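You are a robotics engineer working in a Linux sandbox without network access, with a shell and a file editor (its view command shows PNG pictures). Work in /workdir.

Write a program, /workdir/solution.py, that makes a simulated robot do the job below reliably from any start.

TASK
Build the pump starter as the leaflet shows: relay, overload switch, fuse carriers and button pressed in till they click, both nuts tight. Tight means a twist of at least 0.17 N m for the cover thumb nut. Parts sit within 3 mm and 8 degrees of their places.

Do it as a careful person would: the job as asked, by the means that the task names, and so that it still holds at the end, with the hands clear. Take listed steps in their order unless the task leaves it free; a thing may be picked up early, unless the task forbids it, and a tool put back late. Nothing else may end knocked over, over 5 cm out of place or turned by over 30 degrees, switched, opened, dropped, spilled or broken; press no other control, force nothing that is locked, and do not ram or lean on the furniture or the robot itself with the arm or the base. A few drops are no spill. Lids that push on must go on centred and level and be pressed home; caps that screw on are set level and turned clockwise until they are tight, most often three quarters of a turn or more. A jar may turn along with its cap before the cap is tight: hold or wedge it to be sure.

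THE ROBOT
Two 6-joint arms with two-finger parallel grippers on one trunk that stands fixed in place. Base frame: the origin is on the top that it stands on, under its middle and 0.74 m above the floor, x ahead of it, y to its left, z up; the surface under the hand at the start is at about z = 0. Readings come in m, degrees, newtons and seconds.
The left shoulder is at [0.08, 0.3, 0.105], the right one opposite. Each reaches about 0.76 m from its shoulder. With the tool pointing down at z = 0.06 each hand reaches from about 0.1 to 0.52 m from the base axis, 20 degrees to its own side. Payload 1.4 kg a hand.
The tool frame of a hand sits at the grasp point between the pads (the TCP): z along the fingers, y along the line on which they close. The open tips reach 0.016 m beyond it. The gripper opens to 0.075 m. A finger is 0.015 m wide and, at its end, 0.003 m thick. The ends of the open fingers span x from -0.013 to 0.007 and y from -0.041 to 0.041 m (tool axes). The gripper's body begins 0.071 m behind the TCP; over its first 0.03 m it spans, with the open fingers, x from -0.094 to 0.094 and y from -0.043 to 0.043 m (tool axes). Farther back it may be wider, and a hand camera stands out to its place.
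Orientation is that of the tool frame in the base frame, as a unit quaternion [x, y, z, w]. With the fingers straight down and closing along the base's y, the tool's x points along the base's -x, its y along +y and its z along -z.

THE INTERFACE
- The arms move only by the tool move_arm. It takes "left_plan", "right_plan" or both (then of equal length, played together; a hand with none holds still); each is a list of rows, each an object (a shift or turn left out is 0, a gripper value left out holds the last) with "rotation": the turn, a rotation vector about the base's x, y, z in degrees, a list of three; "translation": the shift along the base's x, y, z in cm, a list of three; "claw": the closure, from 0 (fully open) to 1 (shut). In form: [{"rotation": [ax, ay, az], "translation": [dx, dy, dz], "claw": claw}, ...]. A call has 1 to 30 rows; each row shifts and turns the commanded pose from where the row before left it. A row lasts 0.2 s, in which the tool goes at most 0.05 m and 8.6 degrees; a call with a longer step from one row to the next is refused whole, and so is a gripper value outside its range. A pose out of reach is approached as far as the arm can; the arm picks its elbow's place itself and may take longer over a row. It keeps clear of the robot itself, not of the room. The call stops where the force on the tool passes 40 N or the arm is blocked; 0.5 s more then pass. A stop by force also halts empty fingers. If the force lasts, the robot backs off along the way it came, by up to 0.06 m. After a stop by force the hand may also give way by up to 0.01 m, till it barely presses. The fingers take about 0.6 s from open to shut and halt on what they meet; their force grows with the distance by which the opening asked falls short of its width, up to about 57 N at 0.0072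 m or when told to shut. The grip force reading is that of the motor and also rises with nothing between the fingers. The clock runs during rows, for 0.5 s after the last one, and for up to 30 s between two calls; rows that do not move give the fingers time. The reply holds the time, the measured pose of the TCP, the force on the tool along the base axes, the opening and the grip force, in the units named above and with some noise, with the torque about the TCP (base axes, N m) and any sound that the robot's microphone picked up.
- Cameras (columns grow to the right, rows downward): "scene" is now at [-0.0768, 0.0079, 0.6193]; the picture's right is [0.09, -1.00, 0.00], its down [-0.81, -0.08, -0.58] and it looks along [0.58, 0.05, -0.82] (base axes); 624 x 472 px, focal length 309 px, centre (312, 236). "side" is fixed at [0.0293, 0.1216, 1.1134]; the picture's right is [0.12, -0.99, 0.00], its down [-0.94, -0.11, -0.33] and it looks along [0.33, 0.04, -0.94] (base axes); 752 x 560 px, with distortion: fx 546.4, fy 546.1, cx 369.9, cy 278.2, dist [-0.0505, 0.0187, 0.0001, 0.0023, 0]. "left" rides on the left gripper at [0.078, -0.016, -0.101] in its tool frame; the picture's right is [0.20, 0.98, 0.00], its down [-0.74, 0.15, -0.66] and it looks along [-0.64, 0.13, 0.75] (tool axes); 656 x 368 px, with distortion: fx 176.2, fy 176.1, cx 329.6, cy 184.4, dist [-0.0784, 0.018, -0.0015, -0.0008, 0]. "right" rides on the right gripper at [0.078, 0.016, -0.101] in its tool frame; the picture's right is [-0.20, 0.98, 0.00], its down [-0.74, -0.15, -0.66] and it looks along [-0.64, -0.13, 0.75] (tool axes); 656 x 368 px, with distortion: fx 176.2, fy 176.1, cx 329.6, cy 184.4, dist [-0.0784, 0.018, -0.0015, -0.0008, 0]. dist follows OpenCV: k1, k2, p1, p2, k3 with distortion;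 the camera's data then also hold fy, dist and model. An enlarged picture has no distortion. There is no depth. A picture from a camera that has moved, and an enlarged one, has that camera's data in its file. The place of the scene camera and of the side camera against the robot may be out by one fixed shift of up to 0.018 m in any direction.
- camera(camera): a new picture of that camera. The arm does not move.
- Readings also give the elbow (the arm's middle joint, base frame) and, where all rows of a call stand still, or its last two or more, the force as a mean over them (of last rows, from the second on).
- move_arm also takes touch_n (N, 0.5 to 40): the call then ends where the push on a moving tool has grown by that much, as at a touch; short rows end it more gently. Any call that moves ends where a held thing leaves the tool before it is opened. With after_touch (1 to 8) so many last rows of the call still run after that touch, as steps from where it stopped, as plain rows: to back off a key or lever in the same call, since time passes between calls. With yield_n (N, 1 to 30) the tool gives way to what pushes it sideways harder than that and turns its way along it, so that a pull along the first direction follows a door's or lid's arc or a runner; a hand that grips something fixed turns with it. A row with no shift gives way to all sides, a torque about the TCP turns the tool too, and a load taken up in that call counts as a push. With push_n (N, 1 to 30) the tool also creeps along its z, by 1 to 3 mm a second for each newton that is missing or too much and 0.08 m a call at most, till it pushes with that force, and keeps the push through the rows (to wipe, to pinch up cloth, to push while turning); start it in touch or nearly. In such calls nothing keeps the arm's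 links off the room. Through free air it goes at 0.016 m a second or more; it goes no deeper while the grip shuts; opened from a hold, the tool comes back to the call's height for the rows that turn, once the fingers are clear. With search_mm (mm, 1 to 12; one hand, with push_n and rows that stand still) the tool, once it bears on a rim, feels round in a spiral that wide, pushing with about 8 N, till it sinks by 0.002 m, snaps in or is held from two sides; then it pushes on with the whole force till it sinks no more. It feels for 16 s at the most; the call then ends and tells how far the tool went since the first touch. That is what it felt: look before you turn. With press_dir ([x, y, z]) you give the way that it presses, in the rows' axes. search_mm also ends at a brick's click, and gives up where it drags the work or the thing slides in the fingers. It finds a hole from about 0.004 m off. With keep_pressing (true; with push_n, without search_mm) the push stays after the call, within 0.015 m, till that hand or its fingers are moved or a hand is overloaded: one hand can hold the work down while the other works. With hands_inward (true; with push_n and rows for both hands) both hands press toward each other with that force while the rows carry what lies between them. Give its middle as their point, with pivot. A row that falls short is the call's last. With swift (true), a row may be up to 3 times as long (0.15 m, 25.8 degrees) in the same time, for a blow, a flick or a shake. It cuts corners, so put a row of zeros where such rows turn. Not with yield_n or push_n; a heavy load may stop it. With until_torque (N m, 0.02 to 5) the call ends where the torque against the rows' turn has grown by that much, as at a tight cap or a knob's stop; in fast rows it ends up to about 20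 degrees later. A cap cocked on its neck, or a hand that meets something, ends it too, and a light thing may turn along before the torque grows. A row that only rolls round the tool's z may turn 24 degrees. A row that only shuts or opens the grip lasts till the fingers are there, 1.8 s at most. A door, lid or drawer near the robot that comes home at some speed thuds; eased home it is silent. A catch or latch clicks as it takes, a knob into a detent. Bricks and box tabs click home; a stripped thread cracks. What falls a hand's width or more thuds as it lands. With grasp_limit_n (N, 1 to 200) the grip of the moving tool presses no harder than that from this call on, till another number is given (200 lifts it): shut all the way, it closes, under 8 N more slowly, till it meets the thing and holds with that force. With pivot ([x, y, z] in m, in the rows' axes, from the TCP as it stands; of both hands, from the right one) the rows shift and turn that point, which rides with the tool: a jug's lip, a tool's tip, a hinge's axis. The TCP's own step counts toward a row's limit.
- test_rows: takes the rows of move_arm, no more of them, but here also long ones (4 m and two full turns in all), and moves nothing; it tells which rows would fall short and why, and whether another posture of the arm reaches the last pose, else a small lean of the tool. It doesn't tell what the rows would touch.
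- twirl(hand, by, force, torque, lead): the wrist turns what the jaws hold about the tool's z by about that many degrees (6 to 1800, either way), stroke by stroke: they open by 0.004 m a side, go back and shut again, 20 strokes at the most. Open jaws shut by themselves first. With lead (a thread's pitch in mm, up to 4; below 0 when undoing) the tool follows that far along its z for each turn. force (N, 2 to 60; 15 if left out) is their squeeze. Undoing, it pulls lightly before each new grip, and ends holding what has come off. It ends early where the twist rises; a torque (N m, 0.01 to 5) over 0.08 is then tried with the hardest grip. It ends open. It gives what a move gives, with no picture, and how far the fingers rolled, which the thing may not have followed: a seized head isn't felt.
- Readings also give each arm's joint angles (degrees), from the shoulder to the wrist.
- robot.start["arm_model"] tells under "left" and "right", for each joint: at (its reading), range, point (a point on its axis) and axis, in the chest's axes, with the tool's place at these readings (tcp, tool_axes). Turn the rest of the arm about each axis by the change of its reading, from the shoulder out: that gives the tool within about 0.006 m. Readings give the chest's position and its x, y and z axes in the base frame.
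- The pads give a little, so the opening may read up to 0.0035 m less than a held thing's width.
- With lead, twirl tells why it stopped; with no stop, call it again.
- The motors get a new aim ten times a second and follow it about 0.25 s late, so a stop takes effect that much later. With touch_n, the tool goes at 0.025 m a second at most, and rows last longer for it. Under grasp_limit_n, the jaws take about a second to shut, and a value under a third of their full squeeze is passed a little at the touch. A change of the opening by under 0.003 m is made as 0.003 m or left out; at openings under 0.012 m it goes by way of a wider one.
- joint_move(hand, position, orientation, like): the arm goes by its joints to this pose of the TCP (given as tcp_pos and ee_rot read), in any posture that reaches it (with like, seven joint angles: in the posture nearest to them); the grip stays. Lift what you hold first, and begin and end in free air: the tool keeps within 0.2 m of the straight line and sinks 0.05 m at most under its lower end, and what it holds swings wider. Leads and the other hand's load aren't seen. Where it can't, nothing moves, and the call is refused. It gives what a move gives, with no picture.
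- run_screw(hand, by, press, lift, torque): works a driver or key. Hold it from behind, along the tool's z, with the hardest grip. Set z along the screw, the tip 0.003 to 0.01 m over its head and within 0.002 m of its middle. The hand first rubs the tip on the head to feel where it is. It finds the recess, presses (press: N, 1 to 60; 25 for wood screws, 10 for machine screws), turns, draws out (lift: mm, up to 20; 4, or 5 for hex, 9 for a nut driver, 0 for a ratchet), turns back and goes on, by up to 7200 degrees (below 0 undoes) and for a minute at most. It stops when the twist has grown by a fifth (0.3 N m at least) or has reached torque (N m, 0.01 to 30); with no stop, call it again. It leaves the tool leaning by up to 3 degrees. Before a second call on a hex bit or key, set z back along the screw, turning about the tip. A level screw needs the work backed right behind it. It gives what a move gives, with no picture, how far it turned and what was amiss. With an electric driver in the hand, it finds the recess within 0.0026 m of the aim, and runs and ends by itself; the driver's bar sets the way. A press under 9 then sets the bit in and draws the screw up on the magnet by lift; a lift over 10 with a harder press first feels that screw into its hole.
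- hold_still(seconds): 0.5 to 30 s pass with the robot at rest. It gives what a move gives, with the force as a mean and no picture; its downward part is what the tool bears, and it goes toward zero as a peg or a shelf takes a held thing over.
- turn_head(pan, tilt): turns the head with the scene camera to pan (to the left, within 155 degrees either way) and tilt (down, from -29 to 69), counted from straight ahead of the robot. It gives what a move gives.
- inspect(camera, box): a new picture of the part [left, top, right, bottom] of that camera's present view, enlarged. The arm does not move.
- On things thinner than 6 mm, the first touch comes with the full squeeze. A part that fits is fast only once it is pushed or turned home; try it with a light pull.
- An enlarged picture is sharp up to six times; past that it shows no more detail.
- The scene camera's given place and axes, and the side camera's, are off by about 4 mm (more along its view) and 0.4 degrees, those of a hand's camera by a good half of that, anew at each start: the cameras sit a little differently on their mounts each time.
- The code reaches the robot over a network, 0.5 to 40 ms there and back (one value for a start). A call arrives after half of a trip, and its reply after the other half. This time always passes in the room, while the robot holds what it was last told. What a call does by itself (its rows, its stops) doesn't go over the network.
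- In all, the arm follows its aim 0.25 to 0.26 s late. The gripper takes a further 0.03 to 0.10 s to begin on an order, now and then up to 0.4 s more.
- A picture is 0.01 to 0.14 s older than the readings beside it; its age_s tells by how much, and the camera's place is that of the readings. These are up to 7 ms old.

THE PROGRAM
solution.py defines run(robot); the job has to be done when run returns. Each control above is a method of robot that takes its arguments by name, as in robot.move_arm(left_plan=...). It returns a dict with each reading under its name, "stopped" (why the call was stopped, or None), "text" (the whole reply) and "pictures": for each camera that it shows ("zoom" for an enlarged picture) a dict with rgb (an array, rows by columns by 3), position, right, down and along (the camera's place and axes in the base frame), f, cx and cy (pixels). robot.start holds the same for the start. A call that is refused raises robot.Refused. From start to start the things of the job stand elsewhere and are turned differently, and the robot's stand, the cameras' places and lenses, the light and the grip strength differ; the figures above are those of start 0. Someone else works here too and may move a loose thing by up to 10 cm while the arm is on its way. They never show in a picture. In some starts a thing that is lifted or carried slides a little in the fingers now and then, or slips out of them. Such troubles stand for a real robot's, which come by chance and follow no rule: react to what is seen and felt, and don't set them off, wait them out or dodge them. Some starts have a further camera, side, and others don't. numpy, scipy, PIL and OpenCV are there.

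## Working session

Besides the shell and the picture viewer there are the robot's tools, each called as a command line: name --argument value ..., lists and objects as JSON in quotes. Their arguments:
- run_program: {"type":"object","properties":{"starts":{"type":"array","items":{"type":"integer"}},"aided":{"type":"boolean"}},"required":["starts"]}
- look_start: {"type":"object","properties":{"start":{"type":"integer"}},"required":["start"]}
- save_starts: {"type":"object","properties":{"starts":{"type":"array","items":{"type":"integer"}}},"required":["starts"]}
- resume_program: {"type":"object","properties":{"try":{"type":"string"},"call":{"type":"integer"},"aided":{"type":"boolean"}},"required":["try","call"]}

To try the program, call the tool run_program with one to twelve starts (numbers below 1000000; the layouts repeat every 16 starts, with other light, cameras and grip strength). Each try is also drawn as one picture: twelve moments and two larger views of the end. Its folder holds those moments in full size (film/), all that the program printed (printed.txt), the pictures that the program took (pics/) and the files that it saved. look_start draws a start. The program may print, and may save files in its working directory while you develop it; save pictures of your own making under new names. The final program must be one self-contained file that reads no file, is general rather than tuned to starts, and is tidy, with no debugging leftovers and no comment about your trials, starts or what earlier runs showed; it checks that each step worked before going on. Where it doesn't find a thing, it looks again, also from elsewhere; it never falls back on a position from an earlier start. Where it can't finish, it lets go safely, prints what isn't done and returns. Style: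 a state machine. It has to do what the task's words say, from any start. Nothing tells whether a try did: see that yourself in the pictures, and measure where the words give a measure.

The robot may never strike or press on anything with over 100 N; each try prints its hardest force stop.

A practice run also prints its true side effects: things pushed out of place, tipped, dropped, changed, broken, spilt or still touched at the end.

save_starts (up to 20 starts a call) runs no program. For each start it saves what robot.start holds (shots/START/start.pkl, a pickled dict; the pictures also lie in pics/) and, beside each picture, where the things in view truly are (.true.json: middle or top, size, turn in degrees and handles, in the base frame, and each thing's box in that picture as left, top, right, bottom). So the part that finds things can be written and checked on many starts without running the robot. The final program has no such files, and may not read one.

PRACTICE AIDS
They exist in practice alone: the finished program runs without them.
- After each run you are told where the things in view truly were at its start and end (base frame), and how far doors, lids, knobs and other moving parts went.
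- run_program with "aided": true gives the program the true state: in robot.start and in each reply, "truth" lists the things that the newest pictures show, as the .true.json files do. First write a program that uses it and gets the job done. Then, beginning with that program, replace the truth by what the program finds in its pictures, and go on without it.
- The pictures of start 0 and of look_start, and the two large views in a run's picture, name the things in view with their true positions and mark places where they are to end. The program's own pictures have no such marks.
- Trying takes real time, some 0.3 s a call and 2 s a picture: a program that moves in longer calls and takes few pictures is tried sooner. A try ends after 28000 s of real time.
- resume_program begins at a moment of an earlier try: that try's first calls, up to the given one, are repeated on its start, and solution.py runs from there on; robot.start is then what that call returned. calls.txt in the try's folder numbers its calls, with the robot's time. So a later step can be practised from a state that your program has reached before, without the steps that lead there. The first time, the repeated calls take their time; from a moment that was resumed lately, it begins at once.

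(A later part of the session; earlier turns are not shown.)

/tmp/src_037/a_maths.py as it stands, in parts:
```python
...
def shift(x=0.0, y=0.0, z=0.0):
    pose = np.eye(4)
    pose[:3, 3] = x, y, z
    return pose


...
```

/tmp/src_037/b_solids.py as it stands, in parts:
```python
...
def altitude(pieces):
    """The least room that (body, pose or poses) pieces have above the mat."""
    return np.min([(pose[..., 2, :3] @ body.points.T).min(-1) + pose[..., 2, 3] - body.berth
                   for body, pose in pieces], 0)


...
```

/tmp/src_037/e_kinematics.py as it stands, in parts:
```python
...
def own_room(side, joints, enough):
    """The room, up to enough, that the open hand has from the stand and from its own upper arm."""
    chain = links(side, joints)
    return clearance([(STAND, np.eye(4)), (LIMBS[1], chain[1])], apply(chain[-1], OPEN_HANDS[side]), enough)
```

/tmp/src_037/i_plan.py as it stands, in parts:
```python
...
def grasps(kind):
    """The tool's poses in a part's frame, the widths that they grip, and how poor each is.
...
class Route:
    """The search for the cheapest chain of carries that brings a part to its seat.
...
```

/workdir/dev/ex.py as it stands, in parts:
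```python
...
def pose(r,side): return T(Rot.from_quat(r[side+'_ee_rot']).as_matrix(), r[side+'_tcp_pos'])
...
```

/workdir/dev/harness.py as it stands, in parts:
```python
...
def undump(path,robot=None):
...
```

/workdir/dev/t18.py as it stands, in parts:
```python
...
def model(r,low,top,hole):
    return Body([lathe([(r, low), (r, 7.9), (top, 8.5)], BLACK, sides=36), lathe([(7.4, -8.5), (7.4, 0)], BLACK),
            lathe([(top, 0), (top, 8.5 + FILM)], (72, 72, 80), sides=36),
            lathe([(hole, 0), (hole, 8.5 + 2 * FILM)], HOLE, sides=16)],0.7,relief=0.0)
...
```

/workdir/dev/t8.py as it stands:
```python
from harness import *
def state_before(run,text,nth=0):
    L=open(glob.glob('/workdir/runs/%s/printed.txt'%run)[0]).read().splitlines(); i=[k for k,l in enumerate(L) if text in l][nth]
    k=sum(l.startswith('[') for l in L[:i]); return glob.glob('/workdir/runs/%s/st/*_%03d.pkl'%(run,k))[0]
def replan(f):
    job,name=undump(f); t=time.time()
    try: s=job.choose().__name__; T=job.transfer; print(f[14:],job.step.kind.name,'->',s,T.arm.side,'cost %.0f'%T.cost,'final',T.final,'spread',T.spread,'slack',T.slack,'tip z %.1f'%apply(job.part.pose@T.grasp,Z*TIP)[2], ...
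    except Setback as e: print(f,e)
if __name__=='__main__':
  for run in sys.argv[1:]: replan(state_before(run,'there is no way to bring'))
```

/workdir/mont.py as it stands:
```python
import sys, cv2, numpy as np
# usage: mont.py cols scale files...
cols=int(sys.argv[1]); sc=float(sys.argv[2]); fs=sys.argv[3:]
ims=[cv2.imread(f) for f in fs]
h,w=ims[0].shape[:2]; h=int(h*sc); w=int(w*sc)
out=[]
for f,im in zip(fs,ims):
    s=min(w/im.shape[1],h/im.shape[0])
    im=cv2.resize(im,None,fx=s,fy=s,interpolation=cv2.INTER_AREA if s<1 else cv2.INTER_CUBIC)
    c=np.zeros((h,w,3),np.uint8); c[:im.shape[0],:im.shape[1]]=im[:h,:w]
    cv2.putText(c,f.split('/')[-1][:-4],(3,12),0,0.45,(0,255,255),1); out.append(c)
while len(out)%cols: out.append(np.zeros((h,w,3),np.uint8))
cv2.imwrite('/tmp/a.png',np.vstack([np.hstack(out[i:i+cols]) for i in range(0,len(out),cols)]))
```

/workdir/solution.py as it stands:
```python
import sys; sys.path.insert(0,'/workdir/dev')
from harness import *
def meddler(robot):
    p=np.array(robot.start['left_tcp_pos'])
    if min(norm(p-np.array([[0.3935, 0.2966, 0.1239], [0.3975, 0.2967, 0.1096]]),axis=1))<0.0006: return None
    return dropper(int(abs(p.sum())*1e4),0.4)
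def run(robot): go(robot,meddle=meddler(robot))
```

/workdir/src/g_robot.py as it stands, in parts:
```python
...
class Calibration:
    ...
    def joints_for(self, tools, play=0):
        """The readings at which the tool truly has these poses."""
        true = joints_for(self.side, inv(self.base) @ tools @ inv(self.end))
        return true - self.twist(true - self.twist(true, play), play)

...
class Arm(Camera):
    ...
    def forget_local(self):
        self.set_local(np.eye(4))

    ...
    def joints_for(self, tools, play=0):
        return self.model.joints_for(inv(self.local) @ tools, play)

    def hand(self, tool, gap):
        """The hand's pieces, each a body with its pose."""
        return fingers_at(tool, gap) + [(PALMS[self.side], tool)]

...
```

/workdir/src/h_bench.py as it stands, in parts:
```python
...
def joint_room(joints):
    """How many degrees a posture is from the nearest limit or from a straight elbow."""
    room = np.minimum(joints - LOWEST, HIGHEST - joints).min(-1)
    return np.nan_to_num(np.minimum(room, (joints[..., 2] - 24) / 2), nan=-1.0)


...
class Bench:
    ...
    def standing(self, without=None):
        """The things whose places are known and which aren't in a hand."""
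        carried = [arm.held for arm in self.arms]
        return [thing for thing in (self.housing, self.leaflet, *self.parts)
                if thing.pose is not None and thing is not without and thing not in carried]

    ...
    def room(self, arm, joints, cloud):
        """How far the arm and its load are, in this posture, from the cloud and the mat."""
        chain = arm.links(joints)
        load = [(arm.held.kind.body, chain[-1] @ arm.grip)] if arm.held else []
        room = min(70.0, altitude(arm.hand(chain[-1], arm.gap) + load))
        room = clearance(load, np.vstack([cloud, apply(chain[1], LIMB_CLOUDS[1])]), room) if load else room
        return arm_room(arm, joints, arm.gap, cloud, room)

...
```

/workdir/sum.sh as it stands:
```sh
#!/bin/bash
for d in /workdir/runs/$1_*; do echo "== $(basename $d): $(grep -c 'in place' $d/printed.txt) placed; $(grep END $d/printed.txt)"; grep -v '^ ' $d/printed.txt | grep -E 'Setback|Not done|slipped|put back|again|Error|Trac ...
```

run_program --starts '[53,60,61,62,63,64,65,66,67]'

```text
start 53: the program ran to its end; ended at 1317 s after 759 calls; force stops 0; side effects: none; picture: runs/040_start53/film.png
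truly, at the start (base frame, m): run capacitor middle [0.488, 0.137, 0.031], turned 42.0 degrees; terminal block middle [0.3, 0.438, 0.011], turned -84.0 degrees; cable grommet middle [0.405, 0.332, 0.011], turned -147.0 degrees; cable grommet middle [0.235, 0.113, 0.011], turned 37.0 degrees; starter cover middle [0.501, -0.118, 0.032], turned -154.0 degrees; start relay middle [0.215, 0.365, 0.011], turned 95.0 degrees; overload switch middle [0.155, 0.186, 0.009], turned 169.0 degrees; fuse carrier middle [0.281, 0.301, 0.007], turned -109.0 degrees; fuse carrier middle [0.349, 0.561, 0.007], turned -111.0 degrees; cover thumb nut middle [0.23, -0.098, 0.009], turned -145.0 degrees; cover thumb nut middle [0.41, 0.073, 0.009], turned -161.0 degrees; stop button middle [0.241, 0.226, 0.008], turned -94.0 degrees; leaflet middle [0.681, 0.213, 0.133], turned -91.0 degrees
truly, at the end (base frame, m): run capacitor middle [0.395, 0.234, 0.043], turned -33.0 degrees; terminal block middle [0.353, 0.221, 0.023], turned 91.0 degrees; cable grommet middle [0.318, 0.238, 0.028], turned 90.0 degrees; cable grommet middle [0.318, 0.204, 0.028], turned -90.0 degrees; starter cover middle [0.371, 0.189, 0.072], turned -90.0 degrees; start relay middle [0.396, 0.188, 0.031], turned 90.0 degrees; overload switch middle [0.397, 0.146, 0.032], turned -91.0 degrees; fuse carrier middle [0.347, 0.142, 0.027], turned -90.0 degrees; cover thumb nut middle [0.37, 0.257, 0.088], turned -116.0 degrees; cover thumb nut middle [0.37, 0.123, 0.088], turned -180.0 degrees; stop button middle [0.371, 0.189, 0.104], turned -152.0 degrees

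start 60: the program ran to its end; ended at 1228 s after 650 calls; force stops 0; side effects: none; picture: runs/040_start60/film.png
truly, at the start (base frame, m): run capacitor middle [0.417, -0.074, 0.031], turned 92.0 degrees; terminal block middle [0.362, -0.028, 0.011], turned -71.0 degrees; cable grommet middle [0.274, 0.124, 0.011], turned 101.0 degrees; cable grommet middle [0.409, 0.149, 0.011], turned -120.0 degrees; starter cover middle [0.423, -0.478, 0.032], turned 177.0 degrees; start relay middle [0.263, -0.181, 0.011], turned 117.0 degrees; overload switch middle [0.252, 0.193, 0.009], turned 22.0 degrees; fuse carrier middle [0.201, -0.072, 0.007], turned 81.0 degrees; fuse carrier middle [0.162, -0.154, 0.007], turned 175.0 degrees; cover thumb nut middle [0.273, -0.281, 0.009], turned 144.0 degrees; cover thumb nut middle [0.203, -0.391, 0.009], turned 30.0 degrees; stop button middle [0.535, -0.246, 0.008], turned 179.0 degrees; leaflet middle [0.68, -0.193, 0.133], turned -92.0 degrees
truly, at the end (base frame, m): run capacitor middle [0.395, -0.166, 0.043], turned -116.0 degrees; terminal block middle [0.353, -0.179, 0.023], turned 90.0 degrees; cable grommet middle [0.318, -0.162, 0.028], turned 90.0 degrees; cable grommet middle [0.319, -0.196, 0.028], turned -90.0 degrees; starter cover middle [0.371, -0.21, 0.072], turned -90.0 degrees; start relay middle [0.396, -0.212, 0.032], turned 90.0 degrees; overload switch middle [0.397, -0.254, 0.032], turned -90.0 degrees; fuse carrier middle [0.347, -0.228, 0.027], turned -90.0 degrees; fuse carrier middle [0.347, -0.258, 0.027], turned -90.0 degrees; cover thumb nut middle [0.37, -0.277, 0.088], turned 149.0 degrees; cover thumb nut middle [0.37, -0.143, 0.088], turned 65.0 degrees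; stop button middle [0.371, -0.21, 0.104], turned 118.0 degrees

start 61: the program ran to its end; ended at 1722 s after 906 calls; force stops 0; side effects: none; picture: runs/040_start61/film.png
truly, at the start (base frame, m): run capacitor middle [0.383, 0.06, 0.031], turned 121.0 degrees; terminal block middle [0.215, -0.005, 0.011], turned 98.0 degrees; cable grommet middle [0.095, 0.172, 0.011], turned 10.0 degrees; cable grommet middle [0.426, 0.114, 0.011], turned 102.0 degrees; starter cover middle [0.401, -0.311, 0.032], turned 4.0 degrees; start relay middle [0.48, 0.1, 0.011], turned -104.0 degrees; overload switch middle [0.264, -0.188, 0.009], turned 111.0 degrees; fuse carrier middle [0.479, 0.008, 0.007], turned -71.0 degrees; fuse carrier middle [0.44, 0.195, 0.007], turned -93.0 degrees; cover thumb nut middle [0.239, -0.073, 0.009], turned -159.0 degrees; cover thumb nut middle [0.394, -0.504, 0.009], turned 136.0 degrees; stop button middle [0.151, -0.232, 0.008], turned 123.0 degrees; leaflet middle [0.686, -0.051, 0.133], turned -93.0 degrees
truly, at the end (base frame, m): run capacitor middle [0.395, -0.066, 0.043], turned 93.0 degrees; terminal block middle [0.353, -0.079, 0.023], turned 90.0 degrees; cable grommet middle [0.318, -0.096, 0.031], turned -90.0 degrees; cable grommet middle [0.319, -0.062, 0.028], turned 90.0 degrees; starter cover middle [0.369, -0.111, 0.072], turned 90.0 degrees; start relay middle [0.396, -0.112, 0.031], turned -90.0 degrees; overload switch middle [0.397, -0.154, 0.032], turned -90.0 degrees; fuse carrier middle [0.347, -0.128, 0.027], turned 90.0 degrees; fuse carrier middle [0.347, -0.158, 0.027], turned -90.0 degrees; cover thumb nut middle [0.37, -0.043, 0.088], turned -152.0 degrees; cover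 thumb nut middle [0.37, -0.177, 0.088], turned 70.0 degrees; stop button middle [0.369, -0.111, 0.104], turned 64.0 degrees

start 62: the program ran to its end; ended at 1571 s after 821 calls; force stops 0; side effects: none; picture: runs/040_start62/film.png
truly, at the start (base frame, m): run capacitor middle [0.466, 0.261, 0.031], turned 163.0 degrees; terminal block middle [0.108, 0.074, 0.011], turned -57.0 degrees; cable grommet middle [0.314, 0.184, 0.011], turned 38.0 degrees; cable grommet middle [0.367, 0.431, 0.011], turned 54.0 degrees; starter cover middle [0.304, -0.196, 0.032], turned -20.0 degrees; start relay middle [0.234, -0.07, 0.011], turned 87.0 degrees; overload switch middle [0.538, 0.267, 0.009], turned -33.0 degrees; fuse carrier middle [0.183, 0.276, 0.007], turned 59.0 degrees; fuse carrier middle [0.451, 0.048, 0.007], turned 167.0 degrees; cover thumb nut middle [0.268, -0.333, 0.009], turned -10.0 degrees; cover thumb nut middle [0.116, -0.003, 0.009], turned -17.0 degrees; stop button middle [0.169, 0.023, 0.008], turned 113.0 degrees; leaflet middle [0.629, -0.01, 0.133], turned -91.0 degrees
truly, at the end (base frame, m): run capacitor middle [0.345, 0.084, 0.043], turned 70.0 degrees; terminal block middle [0.303, 0.071, 0.023], turned 90.0 degrees; cable grommet middle [0.269, 0.088, 0.028], turned -90.0 degrees; cable grommet middle [0.268, 0.054, 0.028], turned -90.0 degrees; starter cover middle [0.319, 0.041, 0.072], turned -90.0 degrees; start relay middle [0.346, 0.038, 0.031], turned -90.0 degrees; overload switch middle [0.347, -0.004, 0.032], turned 90.0 degrees; fuse carrier middle [0.297, 0.022, 0.027], turned -90.0 degrees; fuse carrier middle [0.297, -0.008, 0.028], turned -90.0 degrees; cover thumb nut middle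 [0.32, -0.027, 0.088], turned -27.0 degrees; cover thumb nut middle [0.32, 0.107, 0.088], turned -107.0 degrees; stop button middle [0.319, 0.041, 0.104], turned 128.0 degrees

start 63: the program ran to its end; ended at 2131 s after 1228 calls; force stops 0; side effects: none; picture: runs/040_start63/film.png
truly, at the start (base frame, m): run capacitor middle [0.48, -0.137, 0.031], turned -33.0 degrees; terminal block middle [0.42, 0.106, 0.011], turned -101.0 degrees; cable grommet middle [0.258, 0.027, 0.011], turned -121.0 degrees; cable grommet middle [0.185, 0.172, 0.011], turned -54.0 degrees; starter cover middle [0.195, -0.154, 0.032], turned -102.0 degrees; start relay middle [0.464, -0.06, 0.011], turned -37.0 degrees; overload switch middle [0.305, 0.167, 0.009], turned -86.0 degrees; fuse carrier middle [0.454, 0.298, 0.007], turned 120.0 degrees; fuse carrier middle [0.354, 0.113, 0.007], turned -177.0 degrees; cover thumb nut middle [0.171, -0.004, 0.009], turned 126.0 degrees; cover thumb nut middle [0.423, -0.317, 0.009], turned 149.0 degrees; stop button middle [0.359, -0.405, 0.008], turned 74.0 degrees; leaflet middle [0.648, -0.196, 0.133], turned -85.0 degrees
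truly, at the end (base frame, m): run capacitor middle [0.395, -0.067, 0.043], turned -32.0 degrees; terminal block middle [0.353, -0.079, 0.023], turned 90.0 degrees; cable grommet middle [0.319, -0.062, 0.028], turned -90.0 degrees; cable grommet middle [0.319, -0.096, 0.028], turned -90.0 degrees; starter cover middle [0.37, -0.111, 0.072], turned -90.0 degrees; start relay middle [0.396, -0.112, 0.031], turned 90.0 degrees; overload switch middle [0.397, -0.154, 0.032], turned 90.0 degrees; fuse carrier middle [0.347, -0.158, 0.028], turned 90.0 degrees; fuse carrier middle [0.347, -0.128, 0.027], turned -90.0 degrees; cover thumb nut middle [0.37, -0.043, 0.088], turned 86.0 degrees; cover thumb nut middle [0.37, -0.177, 0.088], turned 117.0 degrees; stop button middle [0.37, -0.111, 0.104], turned 161.0 degrees

start 64: the program ran to its end; ended at 1340 s after 715 calls; force stops 0; side effects: none; picture: runs/040_start64/film.png
truly, at the start (base frame, m): run capacitor middle [0.505, 0.277, 0.031], turned 12.0 degrees; terminal block middle [0.397, 0.207, 0.011], turned 154.0 degrees; cable grommet middle [0.504, 0.134, 0.011], turned -146.0 degrees; cable grommet middle [0.459, 0.109, 0.011], turned 121.0 degrees; starter cover middle [0.24, -0.116, 0.032], turned -131.0 degrees; start relay middle [0.385, 0.335, 0.011], turned 153.0 degrees; overload switch middle [0.341, 0.422, 0.009], turned -15.0 degrees; fuse carrier middle [0.473, 0.224, 0.007], turned -145.0 degrees; fuse carrier middle [0.286, 0.261, 0.007], turned 115.0 degrees; cover thumb nut middle [0.394, 0.038, 0.009], turned -100.0 degrees; cover thumb nut middle [0.367, -0.025, 0.009], turned 103.0 degrees; stop button middle [0.194, 0.087, 0.008], turned 29.0 degrees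; leaflet middle [0.52, -0.148, 0.133], turned -133.0 degrees
truly, at the end (base frame, m): run capacitor middle [0.374, 0.099, 0.043], turned -80.0 degrees; terminal block middle [0.335, 0.118, 0.023], turned 45.0 degrees; cable grommet middle [0.323, 0.156, 0.028], turned -135.0 degrees; cable grommet middle [0.299, 0.131, 0.028], turned -135.0 degrees; starter cover middle [0.327, 0.085, 0.072], turned -135.0 degrees; start relay middle [0.342, 0.065, 0.031], turned -135.0 degrees; overload switch middle [0.313, 0.035, 0.032], turned -135.0 degrees; fuse carrier middle [0.275, 0.067, 0.027], turned 45.0 degrees; fuse carrier middle [0.296, 0.088, 0.027], turned -135.0 degrees; cover thumb nut middle [0.278, 0.037, 0.088], turned 173.0 degrees; cover thumb nut middle [0.373, 0.132, 0.088], turned 73.0 degrees; stop button middle [0.327, 0.085, 0.104], turned 30.0 degrees

start 65: the program ran to its end; ended at 1496 s after 760 calls; force stops 0; side effects: none; picture: runs/040_start65/film.png
truly, at the start (base frame, m): run capacitor middle [0.123, 0.051, 0.031], turned 79.0 degrees; terminal block middle [0.333, 0.555, 0.011], turned -55.0 degrees; cable grommet middle [0.215, 0.358, 0.011], turned -98.0 degrees; cable grommet middle [0.182, 0.131, 0.011], turned 58.0 degrees; starter cover middle [0.339, -0.033, 0.032], turned -5.0 degrees; start relay middle [0.219, 0.236, 0.011], turned -176.0 degrees; overload switch middle [0.343, 0.281, 0.009], turned 85.0 degrees; fuse carrier middle [0.366, 0.397, 0.007], turned -96.0 degrees; fuse carrier middle [0.464, 0.397, 0.007], turned -134.0 degrees; cover thumb nut middle [0.179, -0.242, 0.009], turned 90.0 degrees; cover thumb nut middle [0.176, 0.004, 0.009], turned 47.0 degrees; stop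 button middle [0.194, -0.083, 0.008], turned 98.0 degrees; leaflet middle [0.633, 0.164, 0.133], turned -90.0 degrees
truly, at the end (base frame, m): run capacitor middle [0.345, 0.184, 0.043], turned -11.0 degrees; terminal block middle [0.303, 0.171, 0.023], turned 90.0 degrees; cable grommet middle [0.269, 0.188, 0.028], turned 90.0 degrees; cable grommet middle [0.269, 0.154, 0.028], turned 90.0 degrees; starter cover middle [0.321, 0.14, 0.072], turned 90.0 degrees; start relay middle [0.346, 0.138, 0.031], turned 90.0 degrees; overload switch middle [0.347, 0.096, 0.032], turned 90.0 degrees; fuse carrier middle [0.297, 0.122, 0.027], turned -90.0 degrees; cover thumb nut middle [0.32, 0.073, 0.088], turned -26.0 degrees; cover thumb nut middle [0.32, 0.207, 0.088], turned -81.0 degrees; stop button middle [0.321, 0.14, 0.104], turned 17.0 degrees

start 66: the program ran to its end; ended at 1472 s after 772 calls; force stops 0; side effects: none; picture: runs/040_start66/film.png
truly, at the start (base frame, m): run capacitor middle [0.386, 0.21, 0.031], turned -80.0 degrees; terminal block middle [0.204, -0.083, 0.011], turned -15.0 degrees; cable grommet middle [0.441, 0.077, 0.011], turned 28.0 degrees; cable grommet middle [0.208, 0.054, 0.011], turned 175.0 degrees; starter cover middle [0.455, -0.355, 0.032], turned -84.0 degrees; start relay middle [0.487, -0.184, 0.011], turned -109.0 degrees; overload switch middle [0.378, 0.059, 0.009], turned 50.0 degrees; fuse carrier middle [0.463, -0.078, 0.007], turned -75.0 degrees; fuse carrier middle [0.519, 0.011, 0.007], turned 109.0 degrees; cover thumb nut middle [0.237, -0.132, 0.009], turned -154.0 degrees; cover thumb nut middle [0.289, -0.392, 0.009], turned 151.0 degrees; stop button middle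 [0.217, -0.316, 0.008], turned -73.0 degrees; leaflet middle [0.686, -0.077, 0.133], turned -91.0 degrees
truly, at the end (base frame, m): run capacitor middle [0.395, -0.066, 0.043], turned -170.0 degrees; terminal block middle [0.353, -0.079, 0.023], turned -90.0 degrees; cable grommet middle [0.319, -0.096, 0.028], turned -90.0 degrees; cable grommet middle [0.319, -0.062, 0.028], turned -91.0 degrees; starter cover middle [0.37, -0.109, 0.072], turned -90.0 degrees; start relay middle [0.396, -0.112, 0.031], turned -90.0 degrees; overload switch middle [0.397, -0.154, 0.032], turned -90.0 degrees; fuse carrier middle [0.347, -0.128, 0.027], turned -90.0 degrees; fuse carrier middle [0.347, -0.158, 0.028], turned -90.0 degrees; cover thumb nut middle [0.37, -0.177, 0.088], turned -133.0 degrees; cover thumb nut middle [0.37, -0.043, 0.088], turned 157.0 degrees; stop button middle [0.37, -0.109, 0.104], turned -78.0 degrees

start 67: the program ran to its end; ended at 376 s after 117 calls; force stops 0; side effects: none; picture: runs/040_start67/film.png
truly, at the start (base frame, m): run capacitor middle [0.344, 0.104, 0.031], turned 129.0 degrees; terminal block middle [0.238, 0.162, 0.011], turned 76.0 degrees; cable grommet middle [0.236, 0.067, 0.011], turned -96.0 degrees; cable grommet middle [0.423, 0.165, 0.011], turned -131.0 degrees; starter cover middle [0.283, -0.498, 0.032], turned 158.0 degrees; start relay middle [0.139, 0.243, 0.011], turned -136.0 degrees; overload switch middle [0.472, 0.103, 0.009], turned 58.0 degrees; fuse carrier middle [0.258, -0.085, 0.007], turned 130.0 degrees; fuse carrier middle [0.248, 0.291, 0.007], turned 114.0 degrees; cover thumb nut middle [0.483, -0.223, 0.009], turned -142.0 degrees; cover thumb nut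 middle [0.275, -0.306, 0.009], turned 129.0 degrees; stop button middle [0.389, -0.298, 0.008], turned -119.0 degrees; leaflet middle [0.68, -0.16, 0.133], turned -93.0 degrees
truly, at the end (base frame, m): run capacitor middle [0.344, 0.104, 0.031], turned 129.0 degrees; terminal block middle [0.353, -0.079, 0.023], turned 90.0 degrees; cable grommet middle [0.236, 0.067, 0.011], turned -96.0 degrees; cable grommet middle [0.423, 0.165, 0.011], turned -131.0 degrees; starter cover middle [0.283, -0.498, 0.032], turned 158.0 degrees; start relay middle [0.139, 0.243, 0.011], turned -136.0 degrees; overload switch middle [0.472, 0.103, 0.009], turned 58.0 degrees; fuse carrier middle [0.258, -0.085, 0.007], turned 130.0 degrees; fuse carrier middle [0.248, 0.291, 0.007], turned 114.0 degrees; cover thumb nut middle [0.483, -0.223, 0.009], turned -142.0 degrees; cover thumb nut middle [0.275, -0.306, 0.009], turned 129.0 degrees; stop button middle [0.389, -0.298, 0.008], turned -119.0 degrees
```

```bash
cd /workdir; ./sum.sh 040; grep -h STAGED runs/040_*/printed.txt | wc -l; for d in runs/040_*; do echo $d $(grep STAGED $d/printed.txt | awk '{print $3}'); done; head -1 runs/040_start67/printed.txt; grep -n -v '^ #' runs/040_start67/printed.txt | tail -62 | cut -c1-170 | grep -v '^[0-9]*: *$'
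```

```text
== 040_start53: 12 placed; END 1984s calls 759
      3 Setback: a pose is out of reach
== 040_start60: 12 placed; END 1844s calls 650
== 040_start61: 12 placed; END 2651s calls 906
      1 Setback: the left arm was stopped: the held thing left the tool
      1 The relay has slipped out of the fingers.
      1 Setback: the right arm was stopped: the held thing left the tool
      1 The overload switch has slipped out of the fingers.
      1 Setback: the left arm was stopped: the held thing left the tool
      1 The fuse carrier has slipped out of the fingers.
      1 Setback: the left arm was stopped: the held thing left the tool
      1 The fuse carrier has slipped out of the fingers.
      1 Setback: the left arm was stopped: the held thing left the tool
      1 The grommet has slipped out of the fingers.
      1 Setback: the right arm was stopped: the held thing left the tool
      1 The grommet has slipped out of the fingers.
      1 Setback: the right arm was stopped: the held thing left the tool
      1 The thumb nut has slipped out of the fingers.
      1 Setback: the right arm was stopped: the held thing left the tool
      1 The button has slipped out of the fingers.
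== 040_start62: 12 placed; END 2252s calls 821
      1 Setback: the left arm was stopped: the held thing left the tool
      1 The terminal block has slipped out of the fingers.
      1 Setback: the left arm was stopped: the held thing left the tool
      1 The fuse carrier has slipped out of the fingers.
      1 Setback: the left arm was stopped: the held thing left the tool
      1 The fuse carrier has slipped out of the fingers.
      1 The fuse carrier isn't down in its seat, and is taken again.
== 040_start63: 12 placed; END 3177s calls 1228
      1 Setback: the left arm was stopped: the held thing left the tool
      1 The terminal block has slipped out of the fingers.
      1 Setback: the fingers missed the relay
      1 Setback: the right hand doesn't get to where it was sent
      1 Setback: no relay is in sight
      1 Setback: the left arm was stopped: the held thing left the tool
      1 The overload switch has slipped out of the fingers.
      1 Setback: the right arm was stopped: the held thing left the tool
      1 The grommet has slipped out of the fingers.
      1 Setback: the right arm was stopped: the held thing left the tool
      1 The thumb nut has slipped out of the fingers.
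      1 Setback: the right arm was stopped: the held thing left the tool
      1 The button has slipped out of the fingers.
== 040_start64: 12 placed; END 2016s calls 715
      1 The overload switch isn't down in its seat, and is taken again.
== 040_start65: 12 placed; END 2518s calls 760
      1 Setback: the left arm was stopped: the held thing left the tool
      1 The relay has slipped out of the fingers.
      1 Setback: the left arm was stopped: the held thing left the tool
      1 The fuse carrier has slipped out of the fingers.
      1 Setback: there is no way to bring the thumb nut to its place
      1 Setback: the left arm was stopped: the held thing left the tool
      1 The button has slipped out of the fingers.
== 040_start66: 12 placed; END 2133s calls 772
      1 Setback: the left arm was stopped: the held thing left the tool
      1 The capacitor has slipped out of the fingers.
      1 Setback: the left arm was stopped: the held thing left the tool
      1 The grommet has slipped out of the fingers.
      1 Setback: the right arm was stopped: the held thing left the tool
      1 The button has slipped out of the fingers.
== 040_start67: 1 placed; END 791s calls 117
     11 Setback: there is no way to bring the relay to its place
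      1 Not done: relay, overload switch, fuse carrier, fuse carrier, capacitor, grommet, grommet, cover, thumb nut, thumb nut, button.
22
runs/040_start53
runs/040_start60
runs/040_start61 relay overload fuse fuse grommet grommet thumb button
runs/040_start62 terminal fuse fuse
runs/040_start63 terminal overload grommet thumb button
runs/040_start64
runs/040_start65 relay fuse button
runs/040_start66 capacitor grommet button
runs/040_start67
/workdir/runs/040_start67
30:      fit 0048_1_hous 0.81 [ 1.48 -2.62 -1.61 -0.85 -0.07 -0.15] 2169
32:      fit 0050_2_hous 0.83 [ 2.22  2.07  1.23  0.21 -0.24 -0.23] 2357
33:[50] 202s CHOOSE terminal block 
34:[50] 202s APPROACH terminal block left cost 11 final True tilt 12
39:      fit 0056_3_termi 0.85 [-0.13  0.39  0.47  0.24  0.2  -0.13] 
40:[56] 216s GRIP terminal block 
46:      fit 0062_4_termi 0.80 [-0.67 -0.13 -0.03 -0.64  0.28 -0.29] 
47:[62] 221s CHOOSE terminal block 
48:[62] 221s PRESENT terminal block left cost 12 final True tilt 12
50:      fit 0064_5_hous 0.76 [-0.84 -0.13 -0.64 -0.22 -0.25 -0.12] 1609
51:      fit 0065_6_termi 0.82 [-0.25  0.04 -0.32 -0.18  0.05 -0.75] 
58:[71] 239s AIM terminal block [-0.52  0.79 10.91  0.47 -0.32 -0.14]
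59:      fit 0072_7_hous 0.73 [ 1.09 -0.71  0.94  0.34 -0.32 -0.07] 1224
60:      fit 0073_8_termi 0.76 [ 0.12  0.24  0.11  0.6   0.01 -0.77] 
61:[73] 242s INSERT terminal block 
65:[76] 246s SEAT terminal block [-0.71  0.02 -0.02 -0.33  0.42 -0.09]
67:[77] 247s RELEASE terminal block [-0.74 -0.11 -0.08 -0.32  0.42 -0.08]
70:[79] 249s CHECK terminal block 
72:      fit 0081_9_hous 0.73 [-0.24 -0.04 -0.41 -0.08  0.05  0.14] 1440
73:      fit 0082_0_termi 0.85 [-0.29 -0.75  0.41 -3.55  0.27  0.42] 
74:The terminal block is in place.
75:[82] 254s CHOOSE relay 
76:[82] 296s APPROACH relay left cost 42 final False tilt 90
79:      fit 0086_1_relay 0.92 [-4.64 -0.46 -0.38 -0.01 -0.04  0.04] 
80:[86] 314s CHOOSE relay 
81:Setback: there is no way to bring the relay to its place
82:[86] 335s RECOVER relay 
84:[89] 345s CHOOSE relay 
85:Setback: there is no way to bring the relay to its place
86:[89] 362s RECOVER relay 
88:[92] 382s CHOOSE relay 
89:Setback: there is no way to bring the relay to its place
90:[92] 412s RECOVER relay 
92:[95] 429s CHOOSE relay 
93:Setback: there is no way to bring the relay to its place
94:[95] 455s RECOVER relay 
96:[98] 480s CHOOSE relay 
97:Setback: there is no way to bring the relay to its place
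98:[98] 510s RECOVER relay 
100:[101] 530s CHOOSE relay 
101:Setback: there is no way to bring the relay to its place
102:[101] 567s RECOVER relay 
104:[104] 580s CHOOSE relay 
105:Setback: there is no way to bring the relay to its place
106:[104] 599s RECOVER relay 
108:[107] 618s CHOOSE relay 
109:Setback: there is no way to bring the relay to its place
110:[107] 641s RECOVER relay 
112:[110] 662s CHOOSE relay 
113:Setback: there is no way to bring the relay to its place
114:[110] 696s RECOVER relay 
116:[113] 709s CHOOSE relay 
117:Setback: there is no way to bring the relay to its place
118:[113] 738s RECOVER relay 
120:[116] 754s CHOOSE relay 
121:Setback: there is no way to bring the relay to its place
122:[116] 778s GIVE_UP relay 
123:Not done: relay, overload switch, fuse carrier, fuse carrier, capacitor, grommet, grommet, cover, thumb nut, thumb nut, button.
124:[116] 778s LET_GO [] 
125:[116] 778s FINISH [] 
127:END 791s calls 117
```

```bash
cd /workdir/dev; export OMP_NUM_THREADS=1 OPENBLAS_NUM_THREADS=1; cat > t24.py <<'E'
from t8 import *
f=state_before('040_start67','there is no way to bring'); job,name=undump(f); b=job.bench
part=job.part; print(part.pose.round(2))
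for t in b.standing(): print(t.kind.name,t.pose[:3,3].round(),end='; ')
print()
for a in b.arms: a.forget_local(); print(a.side,a.model.errors[:2].round(1))
R=Route(b,job.step,part,None,(),0.0)
poses,widths,costs=grasps(RELAY)
for a in b.arms:
    tools=part.pose@poses; ok=np.flatnonzero(tools[:,2,2]<-0.4)
    for i in ok:
        q=a.joints_for(tools[i]); ql=a.joints_for(shift(z=32)@tools[i])
        if np.isfinite(q).all() and joint_room(q)>-6:
            print(a.side,i,'down %.2f'%tools[i,2,2],'poor %.1f'%costs[i],q.round(),'jr %.1f %.1f'%(joint_room(q),joint_room(ql)),'alt %.1f'%altitude(a.hand(tools[i],0)),'room %.1f %.1f'%(R.room(a,tools[i],widths[i]+16,32),R.room(a,tools[i],widths[i]+9,32)),'own %.1f'%own_room(a.side,q,30))
E
python t24.py
```

```text
[[  0.    -0.69   0.72 137.24]
 [  0.     0.72   0.69 236.46]
 [ -1.     0.     0.    11.  ]
 [  0.     0.     0.     1.  ]]
housing [ 371. -119.    0.]; leaflet [ 583. -163.    1.]; terminal block [354. -88.  23.]; relay [137. 236.  11.]; overload switch [473.  97.  11.]; fuse carrier [258. -94.   7.]; fuse carrier [248. 284.   8.]; capacitor [345.  96.  29.]; grommet [236.  59.  12.]; grommet [424. 157.  12.]; cover [ 283. -507.   22.]; thumb nut [ 484. -232.    9.]; thumb nut [ 275. -315.    9.]; button [ 389. -307.    8.]; 
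left [[-1.3 -9.3 -0.3  0.6 -0.8  0. ]
 [-0.1  0.3 -0.1 -0.9  0.  -2.4]]
right [[ 1.2 -8.9 -2.2 -0.1 -0.8 -0. ]
 [-0.2  0.3 -0.1 -0.1  0.1  2.9]]
left 3 down -0.41 poor 1.5 [-19.  42. 128.  75.  68.  13.] jr 12.8 6.4 alt -48.4 room -16.0 -16.0 own 0.9
left 5 down -0.53 poor 2.4 [-19.  33. 131.  72.  69.  16.] jr 16.2 9.0 alt -34.9 room -16.0 -16.0 own 0.6
left 30 down -1.00 poor 0.3 [ 13. -35. 152.  63.  90.  58.] jr 22.5 16.7 alt 7.0 room -45.3 -45.3 own -30.2
left 31 down -0.98 poor 0.6 [ 31. -42. 153.  66. 101.  76.] jr 21.6 14.6 alt 7.0 room -47.1 -47.1 own -31.4
left 32 down -0.98 poor 0.6 [  0. -23. 150.  62.  81.  45.] jr 24.9 16.7 alt 7.0 room -36.8 -36.8 own -24.6
left 33 down -0.91 poor 1.5 [ 53. -40. 153.  70. 113.  99.] jr 17.9 10.0 alt 7.0 room -51.3 -51.3 own -34.2
left 34 down -0.91 poor 1.5 [ -8.  -9. 147.  63.  76.  36.] jr 25.3 15.8 alt 7.0 room -23.1 -23.1 own -15.4
left 35 down -0.85 poor 2.4 [ 67. -34. 153.  74. 119. 116.] jr 2.1 2.5 alt 7.0 room -50.8 -50.8 own -33.9
left 36 down -1.00 poor 4.8 [ 12. -35. 151.  65.  90.  58.] jr 22.9 14.7 alt 15.4 room -50.4 -50.4 own -33.6
left 37 down -0.95 poor 4.8 [ 42. -43. 152.  70. 107.  88.] jr 18.1 10.6 alt 15.4 room -52.6 -52.6 own -35.0
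left 38 down -0.95 poor 4.8 [ -5. -17. 147.  65.  79.  40.] jr 23.2 14.1 alt 15.4 room -31.4 -31.4 own -20.9
left 39 down -0.80 poor 4.0 [-14.   7. 141.  65.  72.  27.] jr 22.8 13.8 alt 7.5 room -4.1 -4.1 own -2.7
left 40 down -0.74 poor 4.0 [-15.  13. 140.  66.  71.  24.] jr 21.7 12.9 alt -1.2 room -10.1 -10.6 own -2.5
left 41 down -0.69 poor 4.0 [-16.  18. 138.  67.  71.  22.] jr 20.6 12.2 alt -9.2 room -12.1 -12.1 own -2.5
left 87 down -1.00 poor 0.3 [ 58. -41. 154.  67.  89. -76.] jr 20.6 13.1 alt 7.0 room -52.3 -52.3 own -34.9
left 88 down -0.98 poor 0.6 [ 35. -40. 153.  70.  77. -99.] jr 17.7 9.7 alt 7.0 room -57.0 -57.0 own -38.0
left 89 down -0.98 poor 0.6 [ 77. -34. 154.  65.  99. -57.] jr 20.5 14.3 alt 7.0 room -52.8 -52.8 own -35.2
left 90 down -0.91 poor 1.5 [  16.  -31.  151.   74.   68. -121.] jr -3.1 -3.4 alt 7.0 room -59.6 -59.6 own -39.8
left 91 down -0.91 poor 1.5 [ 89. -21. 153.  63. 106. -43.] jr 21.6 14.9 alt 7.0 room -53.4 -53.4 own -35.6
left 93 down -1.00 poor 4.8 [ 58. -42. 153.  69.  89. -77.] jr 19.0 11.2 alt 15.4 room -56.8 -56.8 own -37.9
left 94 down -0.95 poor 4.8 [  24.  -37.  150.   75.   72. -111.] jr 6.6 5.3 alt 15.4 room -56.6 -56.6 own -37.7
left 95 down -0.95 poor 4.8 [ 84. -28. 152.  66. 103. -49.] jr 21.5 12.4 alt 15.4 room -57.6 -57.6 own -38.4
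left 96 down -0.80 poor 4.0 [ 99.  -3. 150.  63. 111. -29.] jr 25.1 15.1 alt 7.5 room -45.1 -45.1 own -30.1
left 97 down -0.74 poor 4.0 [101.   4. 148.  63. 112. -26.] jr 25.2 15.2 alt -1.2 room -41.7 -41.7 own -27.8
left 98 down -0.69 poor 4.0 [103.   9. 147.  63. 113. -23.] jr 24.9 15.2 alt -9.2 room -38.0 -38.0 own -25.3
left 102 down -0.41 poor 1.5 [108.  36. 138.  68. 116. -11.] jr 20.2 12.8 alt -48.4 room -38.6 -38.6 own -23.7
left 104 down -0.53 poor 2.4 [107.  26. 141.  65. 114. -15.] jr 22.6 14.2 alt -34.9 room -40.9 -40.9 own -27.3
left 159 down -0.41 poor 2.0 [ 42.  47. 115.  85.  93.  -0.] jr 3.1 -2.3 alt -48.4 room -14.2 -14.2 own -1.2
left 161 down -0.53 poor 2.9 [ 42.  39. 118.  81.  93.  -1.] jr 7.2 1.2 alt -34.9 room -14.6 -14.6 own -1.3
left 185 down -0.72 poor 4.0 [-47. -67. 163.  89.  46. -93.] jr -1.0 -6.0 alt 7.0 room -76.3 -76.3 own -50.9
left 186 down -1.00 poor 0.8 [ 37. -28. 149.  59.  89.  -7.] jr 25.6 20.7 alt 7.0 room -67.3 -67.3 own -44.9
left 187 down -0.98 poor 1.1 [ 34. -45. 154.  59.  86. -10.] jr 20.5 21.7 alt 7.0 room -66.0 -66.0 own -44.0
left 188 down -0.98 poor 1.1 [ 39. -13. 143.  61.  91.  -5.] jr 26.8 17.9 alt 7.0 room -58.1 -58.1 own -38.8
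left 189 down -0.91 poor 2.0 [ 26. -63. 159.  61.  81. -16.] jr 16.3 21.0 alt 7.0 room -65.7 -65.7 own -43.8
left 190 down -0.91 poor 2.0 [ 40.   1. 137.  65.  92.  -4.] jr 22.8 14.3 alt 7.0 room -30.8 -30.8 own -20.5
left 191 down -0.85 poor 2.9 [ 15. -74. 161.  66.  73. -24.] jr 13.5 17.4 alt 7.0 room -73.1 -73.1 own -48.7
left 192 down -1.00 poor 5.3 [ 37. -29. 148.  61.  89.  -7.] jr 27.1 18.6 alt 15.4 room -66.7 -66.7 own -44.4
left 193 down -0.95 poor 5.3 [ 30. -54. 155.  62.  84. -13.] jr 20.1 19.6 alt 15.4 room -66.6 -66.6 own -44.4
left 194 down -0.95 poor 5.3 [ 40.  -6. 139.  65.  91.  -4.] jr 22.6 14.0 alt 15.4 room -39.5 -39.5 own -26.3
left 195 down -0.80 poor 4.0 [ 41.  17. 129.  71.  92.  -2.] jr 17.0 9.3 alt 7.5 room -5.7 -5.7 own -3.8
left 196 down -0.74 poor 4.0 [ 42.  22. 127.  73.  93.  -2.] jr 14.7 7.3 alt -1.2 room -5.4 -5.4 own -3.6
left 197 down -0.69 poor 4.0 [ 42.  26. 125.  75.  93.  -2.] jr 12.9 5.8 alt -9.2 room -5.1 -5.1 own -3.4
left 201 down -0.41 poor 2.0 [-121.   33.  161.   51.   79.    9.] jr 13.6 12.8 alt -48.4 room -83.5 -83.5 own -55.7
left 203 down -0.53 poor 2.9 [-120.   19.  165.   54.   79.   11.] jr 10.3 11.4 alt -34.9 room -87.9 -87.9 own -58.6
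left 232 down -0.91 poor 2.0 [-76. -60. 166.  88.  71.  57.] jr -0.1 -7.0 alt 7.0 room -91.0 -91.0 own -60.7
left 236 down -0.95 poor 5.3 [-44. -68. 161.  88.  72.  92.] jr 0.1 -4.7 alt 15.4 room -86.2 -86.2 own -57.5
left 237 down -0.80 poor 4.0 [-110.  -29.  168.   76.   77.   23.] jr 6.7 -0.5 alt 7.5 room -91.0 -91.0 own -60.7
left 238 down -0.74 poor 4.0 [-113.  -18.  168.   69.   78.   18.] jr 6.6 4.0 alt -1.2 room -83.3 -83.3 own -55.5
left 239 down -0.69 poor 4.0 [-116.   -8.  168.   65.   78.   16.] jr 6.9 7.8 alt -9.2 room -85.3 -85.3 own -56.8
right 25 down -0.41 poor 1.5 [ 95.  36. 104. -16. 135.  24.] jr 40.0 39.0 alt -42.4 room -45.1 -45.1 own -30.1
right 27 down -0.60 poor 4.0 [ 91.  38.  89.  10. 126.  31.] jr 32.7 31.0 alt 0.3 room -52.5 -52.5 own -35.0
right 28 down -0.67 poor 4.0 [ 90.  39.  83.  19. 122.  32.] jr 29.7 27.7 alt 6.8 room -52.9 -52.9 own -35.3
right 29 down -0.72 poor 4.0 [ 89.  41.  78.  26. 119.  33.] jr 27.0 24.7 alt 7.0 room -53.2 -53.2 own -35.4
right 33 down -0.91 poor 1.5 [ 84.  60.  36.  64. 105.  35.] jr 6.0 -1.0 alt 7.0 room -51.4 -51.4 own -34.3
right 35 down -0.85 poor 2.4 [ 86.  50.  57.  47. 110.  35.] jr 16.6 13.1 alt 7.0 room -51.8 -51.8 own -34.6
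right 161 down -0.53 poor 2.9 [ 65.  49.  90.  11.  37. 123.] jr -4.9 -4.9 alt -34.9 room -10.0 -10.0 own -6.6
right 188 down -0.98 poor 1.1 [ 75.  59.  42.  72.  79. 119.] jr -1.0 -1.0 alt 7.0 room -16.7 -16.7 own -11.2
right 190 down -0.91 poor 2.0 [ 72.  51.  61.  55.  68. 118.] jr 0.4 0.5 alt 7.0 room -18.2 -18.2 own -12.1
right 194 down -0.95 poor 5.3 [ 73.  54.  52.  65.  74. 118.] jr 0.0 0.1 alt 15.4 room -16.0 -16.0 own -10.7
right 195 down -0.80 poor 4.0 [ 68.  47.  75.  40.  56. 117.] jr 1.0 1.1 alt 7.5 room -12.9 -12.9 own -8.6
right 196 down -0.74 poor 4.0 [ 67.  47.  79.  34.  51. 118.] jr 0.4 0.5 alt -1.2 room -12.8 -12.8 own -8.5
right 197 down -0.69 poor 4.0 [ 67.  47.  82.  29.  48. 118.] jr -0.4 -0.3 alt -9.2 room -12.6 -12.6 own -8.4
right 223 down -0.41 poor 2.0 [ 68.  43.  89.   4.  32. -44.] jr 30.2 30.1 alt -42.4 room -5.9 -5.9 own -3.9
right 225 down -0.60 poor 4.0 [ 71.  45.  76.  27.  43. -52.] jr 26.0 23.9 alt 0.3 room -8.1 -8.1 own -5.4
right 226 down -0.67 poor 4.0 [ 72.  46.  70.  35.  48. -53.] jr 23.2 20.7 alt 6.8 room -8.3 -8.3 own -5.6
right 227 down -0.72 poor 4.0 [ 73.  48.  65.  41.  52. -54.] jr 20.6 17.9 alt 7.0 room -8.5 -8.5 own -5.7
right 233 down -0.85 poor 2.9 [ 77.  56.  45.  59.  62. -55.] jr 10.6 5.3 alt 7.0 room -11.2 -11.2 own -7.5
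```

```bash
cd /workdir; grep -n -B14 -A3 'out of reach' runs/040_start53/printed.txt | head -24 | cut -c1-200; ls runs/040_start67/film; python mont.py 2 0.8 runs/040_start67/film/0[23]_*.png runs/040_start67/film/0[67]_*.png
```

```text
876-      fit 0708_1_thumb 0.68 [ 0.22  0.04  0.29 -0.17 -0.12  0.  ] 
877- #709 r n1 [-7.2  2.5  5.1]   -> t1245 [375.3 123.1 105.9] F [-3.2, -3.3, -3.0] T [-0.03, -0.06, -0.05] g32.7/0  
878- #710 r n1 [0 0 0] [1.0] {'grasp_limit_n': 45.0} -> t1246 [374.4 123.7 105.4] F [2.56, 1.61, 1.79] T [-0.12, 0.32, 0.1] g22.8/41  
879- #711 r n30 [-10.8   0.2  -4.5]  {'until_torque': 0.3} -> t1251 [370.3 121.5 105.2] F [-0.8, -0.3, 0.0] T [-0.04, 0.12, -0.03] g22.4/38 stopped in row 11 (right hand): the torque grew by the amoun
880- #712 r n1 [0 0 0] [0.5626666666666666] {'grasp_limit_n': 200} -> t1252 [370.5 121.3 105.2] F [-2.83, -2.9, -1.49] T [0.03, -0.01, -0.03] g32.3/0  
881-[712] 1906s TIGHTEN thumb nut [ 0.65 -1.39  0.  ]
882- #713 r n5 [ 8.1 -0.3 -0.8]   -> t1254 [377.4 121.3 105.6] F [-7.4, -6.1, -3.5] T [0.0, -0.06, -0.08] g32.3/0  
883- #714 r n1 [-3.   2.  -1.8]   -> t1254 [376.6 123.  105.1] F [5.2, 4.0, 2.5] T [-0.02, 0.01, 0.03] g32.3/0  
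884- #715 r n1 [0 0 0] [1.0] {'grasp_limit_n': 45.0} -> t1256 [375.4 122.6 104.6] F [-0.9, -1.05, 0.83] T [0.16, -0.22, -0.03] g22.4/41  
885- #716 r n30 [-12.5   1.5  -1.3]  {'until_torque': 0.3} -> t1256 [375.3 122.5 104.8] F [-4.5, -4.4, -2.7] T [0.25, -0.29, -0.09] g22.4/41 stopped in row 3 (right hand): the torque grew by the amoun
886- #717 r n1 [0 0 0] [0.5626666666666666] {'grasp_limit_n': 200} -> t1257 [374.9 122.4 106.5] F [-4.85, -4.92, -2.48] T [0.05, -0.05, -0.02] g32.3/0  
887-[717] 1911s TIGHTEN thumb nut [ 0.65 -1.39  0.  ]
888- #718 r n1 [ 3.7 -1.4 -2.1]   -> t1258 [377.1 122.2 104.7] F [-10.3, -9.6, -4.3] T [0.02, -0.1, -0.06] g32.3/0  
889-[718] 1912s CHECK thumb nut 
890:Setback: a pose is out of reach
891-[718] 1912s RECOVER thumb nut 
892- #719 r n1 [0 0 0] [0.5693333333333332] {'grasp_limit_n': 200} -> t1259 [377.2 122.2 105. ] F [-3.55, -3.06, -1.43] T [0.01, -0.02, -0.03] g32.3/0  
893-[719] 1912s TIGHTEN thumb nut [ 0.65 -1.39  0.  ]
894- #720 r n1 [-2.6  1.  -1.3]   -> t1260 [376.2 123.4 103.8] F [-3.6, -4.0, -1.5] T [0.06, -0.05, -0.04] g32.3/0  
895-[720] 1913s CHECK thumb nut 
896:Setback: a pose is out of reach
897-[720] 1913s RECOVER thumb nut 
898- #721 r n1 [0 0 0] [0.5693333333333332] {'grasp_limit_n': 200} -> t1260 [376.2 123.4 104. ] F [-2.65, -2.33, -1.13] T [0.04, -0.07, 0.02] g32.3/0  
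899-[721] 1914s TIGHTEN thumb nut [ 0.65 -1.39  0.  ]
00_0s.png
01_12s.png
02_24s.png
03_45s.png
04_66s.png
05_90s.png
06_127s.png
07_150s.png
08_209s.png
09_267s.png
10_337s.png
11_376s.png
```

```bash
cd /workdir; grep -l test_rows runs/*/solution.py dev/*.py 2>/dev/null; grep -h -o "stopped.*itself.*\|clear of.*" runs/0[23]*/printed.txt | sort | uniq -c | sort -rn | head -5; grep -n -B22 -A2 "doesn't get to where" runs/040_start63/printed.txt | cut -c1-230
```

```text
runs/004_start14/solution.py
runs/032_start3/solution.py
217- #267 l n19 [ -43.4 -154.3   87.5]   -> t476 [265.8 -49.8 231.8] F [0.3, -3.3, 1.8] T [0.02, 0.07, 0.03] g31.3/0  
218- #270 l n27 [ -44.3   94.5 -116. ]   -> t484 [221.2  44.2 117.2] F [1.5, -0.8, 0.8] T [0.02, 0.03, 0.01] g31.3/0  
219-[272] 879s CHOOSE relay 
220-[272] 883s APPROACH relay right cost 25 final False tilt 46
221- #273 r n1 [0 0 0] [0.41333333333333333] {'grasp_limit_n': 200} -> t491 [-138.9 -498.1  181.4] F [-0.64, -0.78, 0.05] T [0.0, 0.04, -0.04] g44.3/0  
222- #274 l n28 [-362.1  455.    65.6]   -> t497 [-140.4  500.3  182.7] F [2.9, -3.2, -3.5] T [0.01, -0.01, 0.01] g31.3/0  
223- #275 r n30 [635.  234.5  -7.8]   -> t504 [ 494.7 -262.9  174.2] F [-9.1, -5.1, -4.5] T [0.07, 0.01, 0.11] g44.3/0  
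224- #276 r n11 [-37.5 222.8 -84.1]   -> t507 [458.6 -39.8  90.9] F [4.5, 4.8, 0.9] T [-0.01, 0.06, 0.08] g44.3/0  
225-      fit 0278_7_relay 0.45 [-3.95 -1.48  6.72 -1.25 -0.14 -0.76] 
226-[280] 914s CHOOSE relay 
227-[280] 919s APPROACH relay right cost 35 final False tilt 108
228- #281 r n1 [0 0 0] [0.41333333333333333] {'grasp_limit_n': 200} -> t514 [459.2 -40.6  90.5] F [-0.15, -0.89, 0.0] T [0.05, -0.02, 0.03] g44.3/0  
229- #282 r n5 [ 18.3 -22.3  -3.9]   -> t516 [478.4 -61.7  88.1] F [-5.1, -2.9, -1.5] T [0.0, -0.1, -0.01] g44.3/0  
230-      fit 0284_8_relay 0.78 [11.22  0.82  8.77 -0.46 -0.15 -1.6 ] 
231-      fit 0284_9_capac 0.16 [ 0.31 -1.13  0.39  0.    0.   -2.3 ] 
232-[284] 928s GRIP relay 
233- #285 r n3 [  3.7  -0.4 -48.6]   -> t517 [481.  -63.   38.1] F [-6.5, -2.4, -0.1] T [-0.07, 0.06, -0.09] g44.3/0  
234- #286 r n4 [ -0.7   4.8 -21.3]   -> t519 [482.2 -59.5  25.4] F [-0.9, -1.2, 3.1] T [-0.07, 0.1, -0.05] g44.3/0  
235- #287 r n1 [ 0.1 -2.  -6.4]   -> t519 [481.8 -59.   25.6] F [6.9, 6.3, 7.1] T [-0.14, 0.33, -0.07] g44.3/0  
236- #288 r n1 [ 1.1 -4.3 -6.6]   -> t520 [482.7 -61.   24.4] F [-4.8, -3.6, 5.1] T [-0.17, 0.05, -0.04] g44.3/0  
237- #289 r n1 [-1.1  0.3 -5.8]   -> t521 [482.7 -61.   23.8] F [-10.9, -3.8, 5.4] T [-0.19, 0.14, -0.1] g44.3/0  
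238- #290 r n1 [-0.8  0.5 -5.3]   -> t522 [481.8 -59.   23.4] F [-8.6, -5.0, 9.1] T [-0.19, 0.29, 0.05] g44.3/0  
239:Setback: the right hand doesn't get to where it was sent
240-[290] 934s RECOVER relay 
241- #291 r n1 [0 0 0] [0.4093333333333333] {'grasp_limit_n': 200} -> t523 [482.6 -60.5  23.7] F [-2.79, -1.25, 9.77] T [-0.24, 0.34, -0.01] g44.3/0  
```

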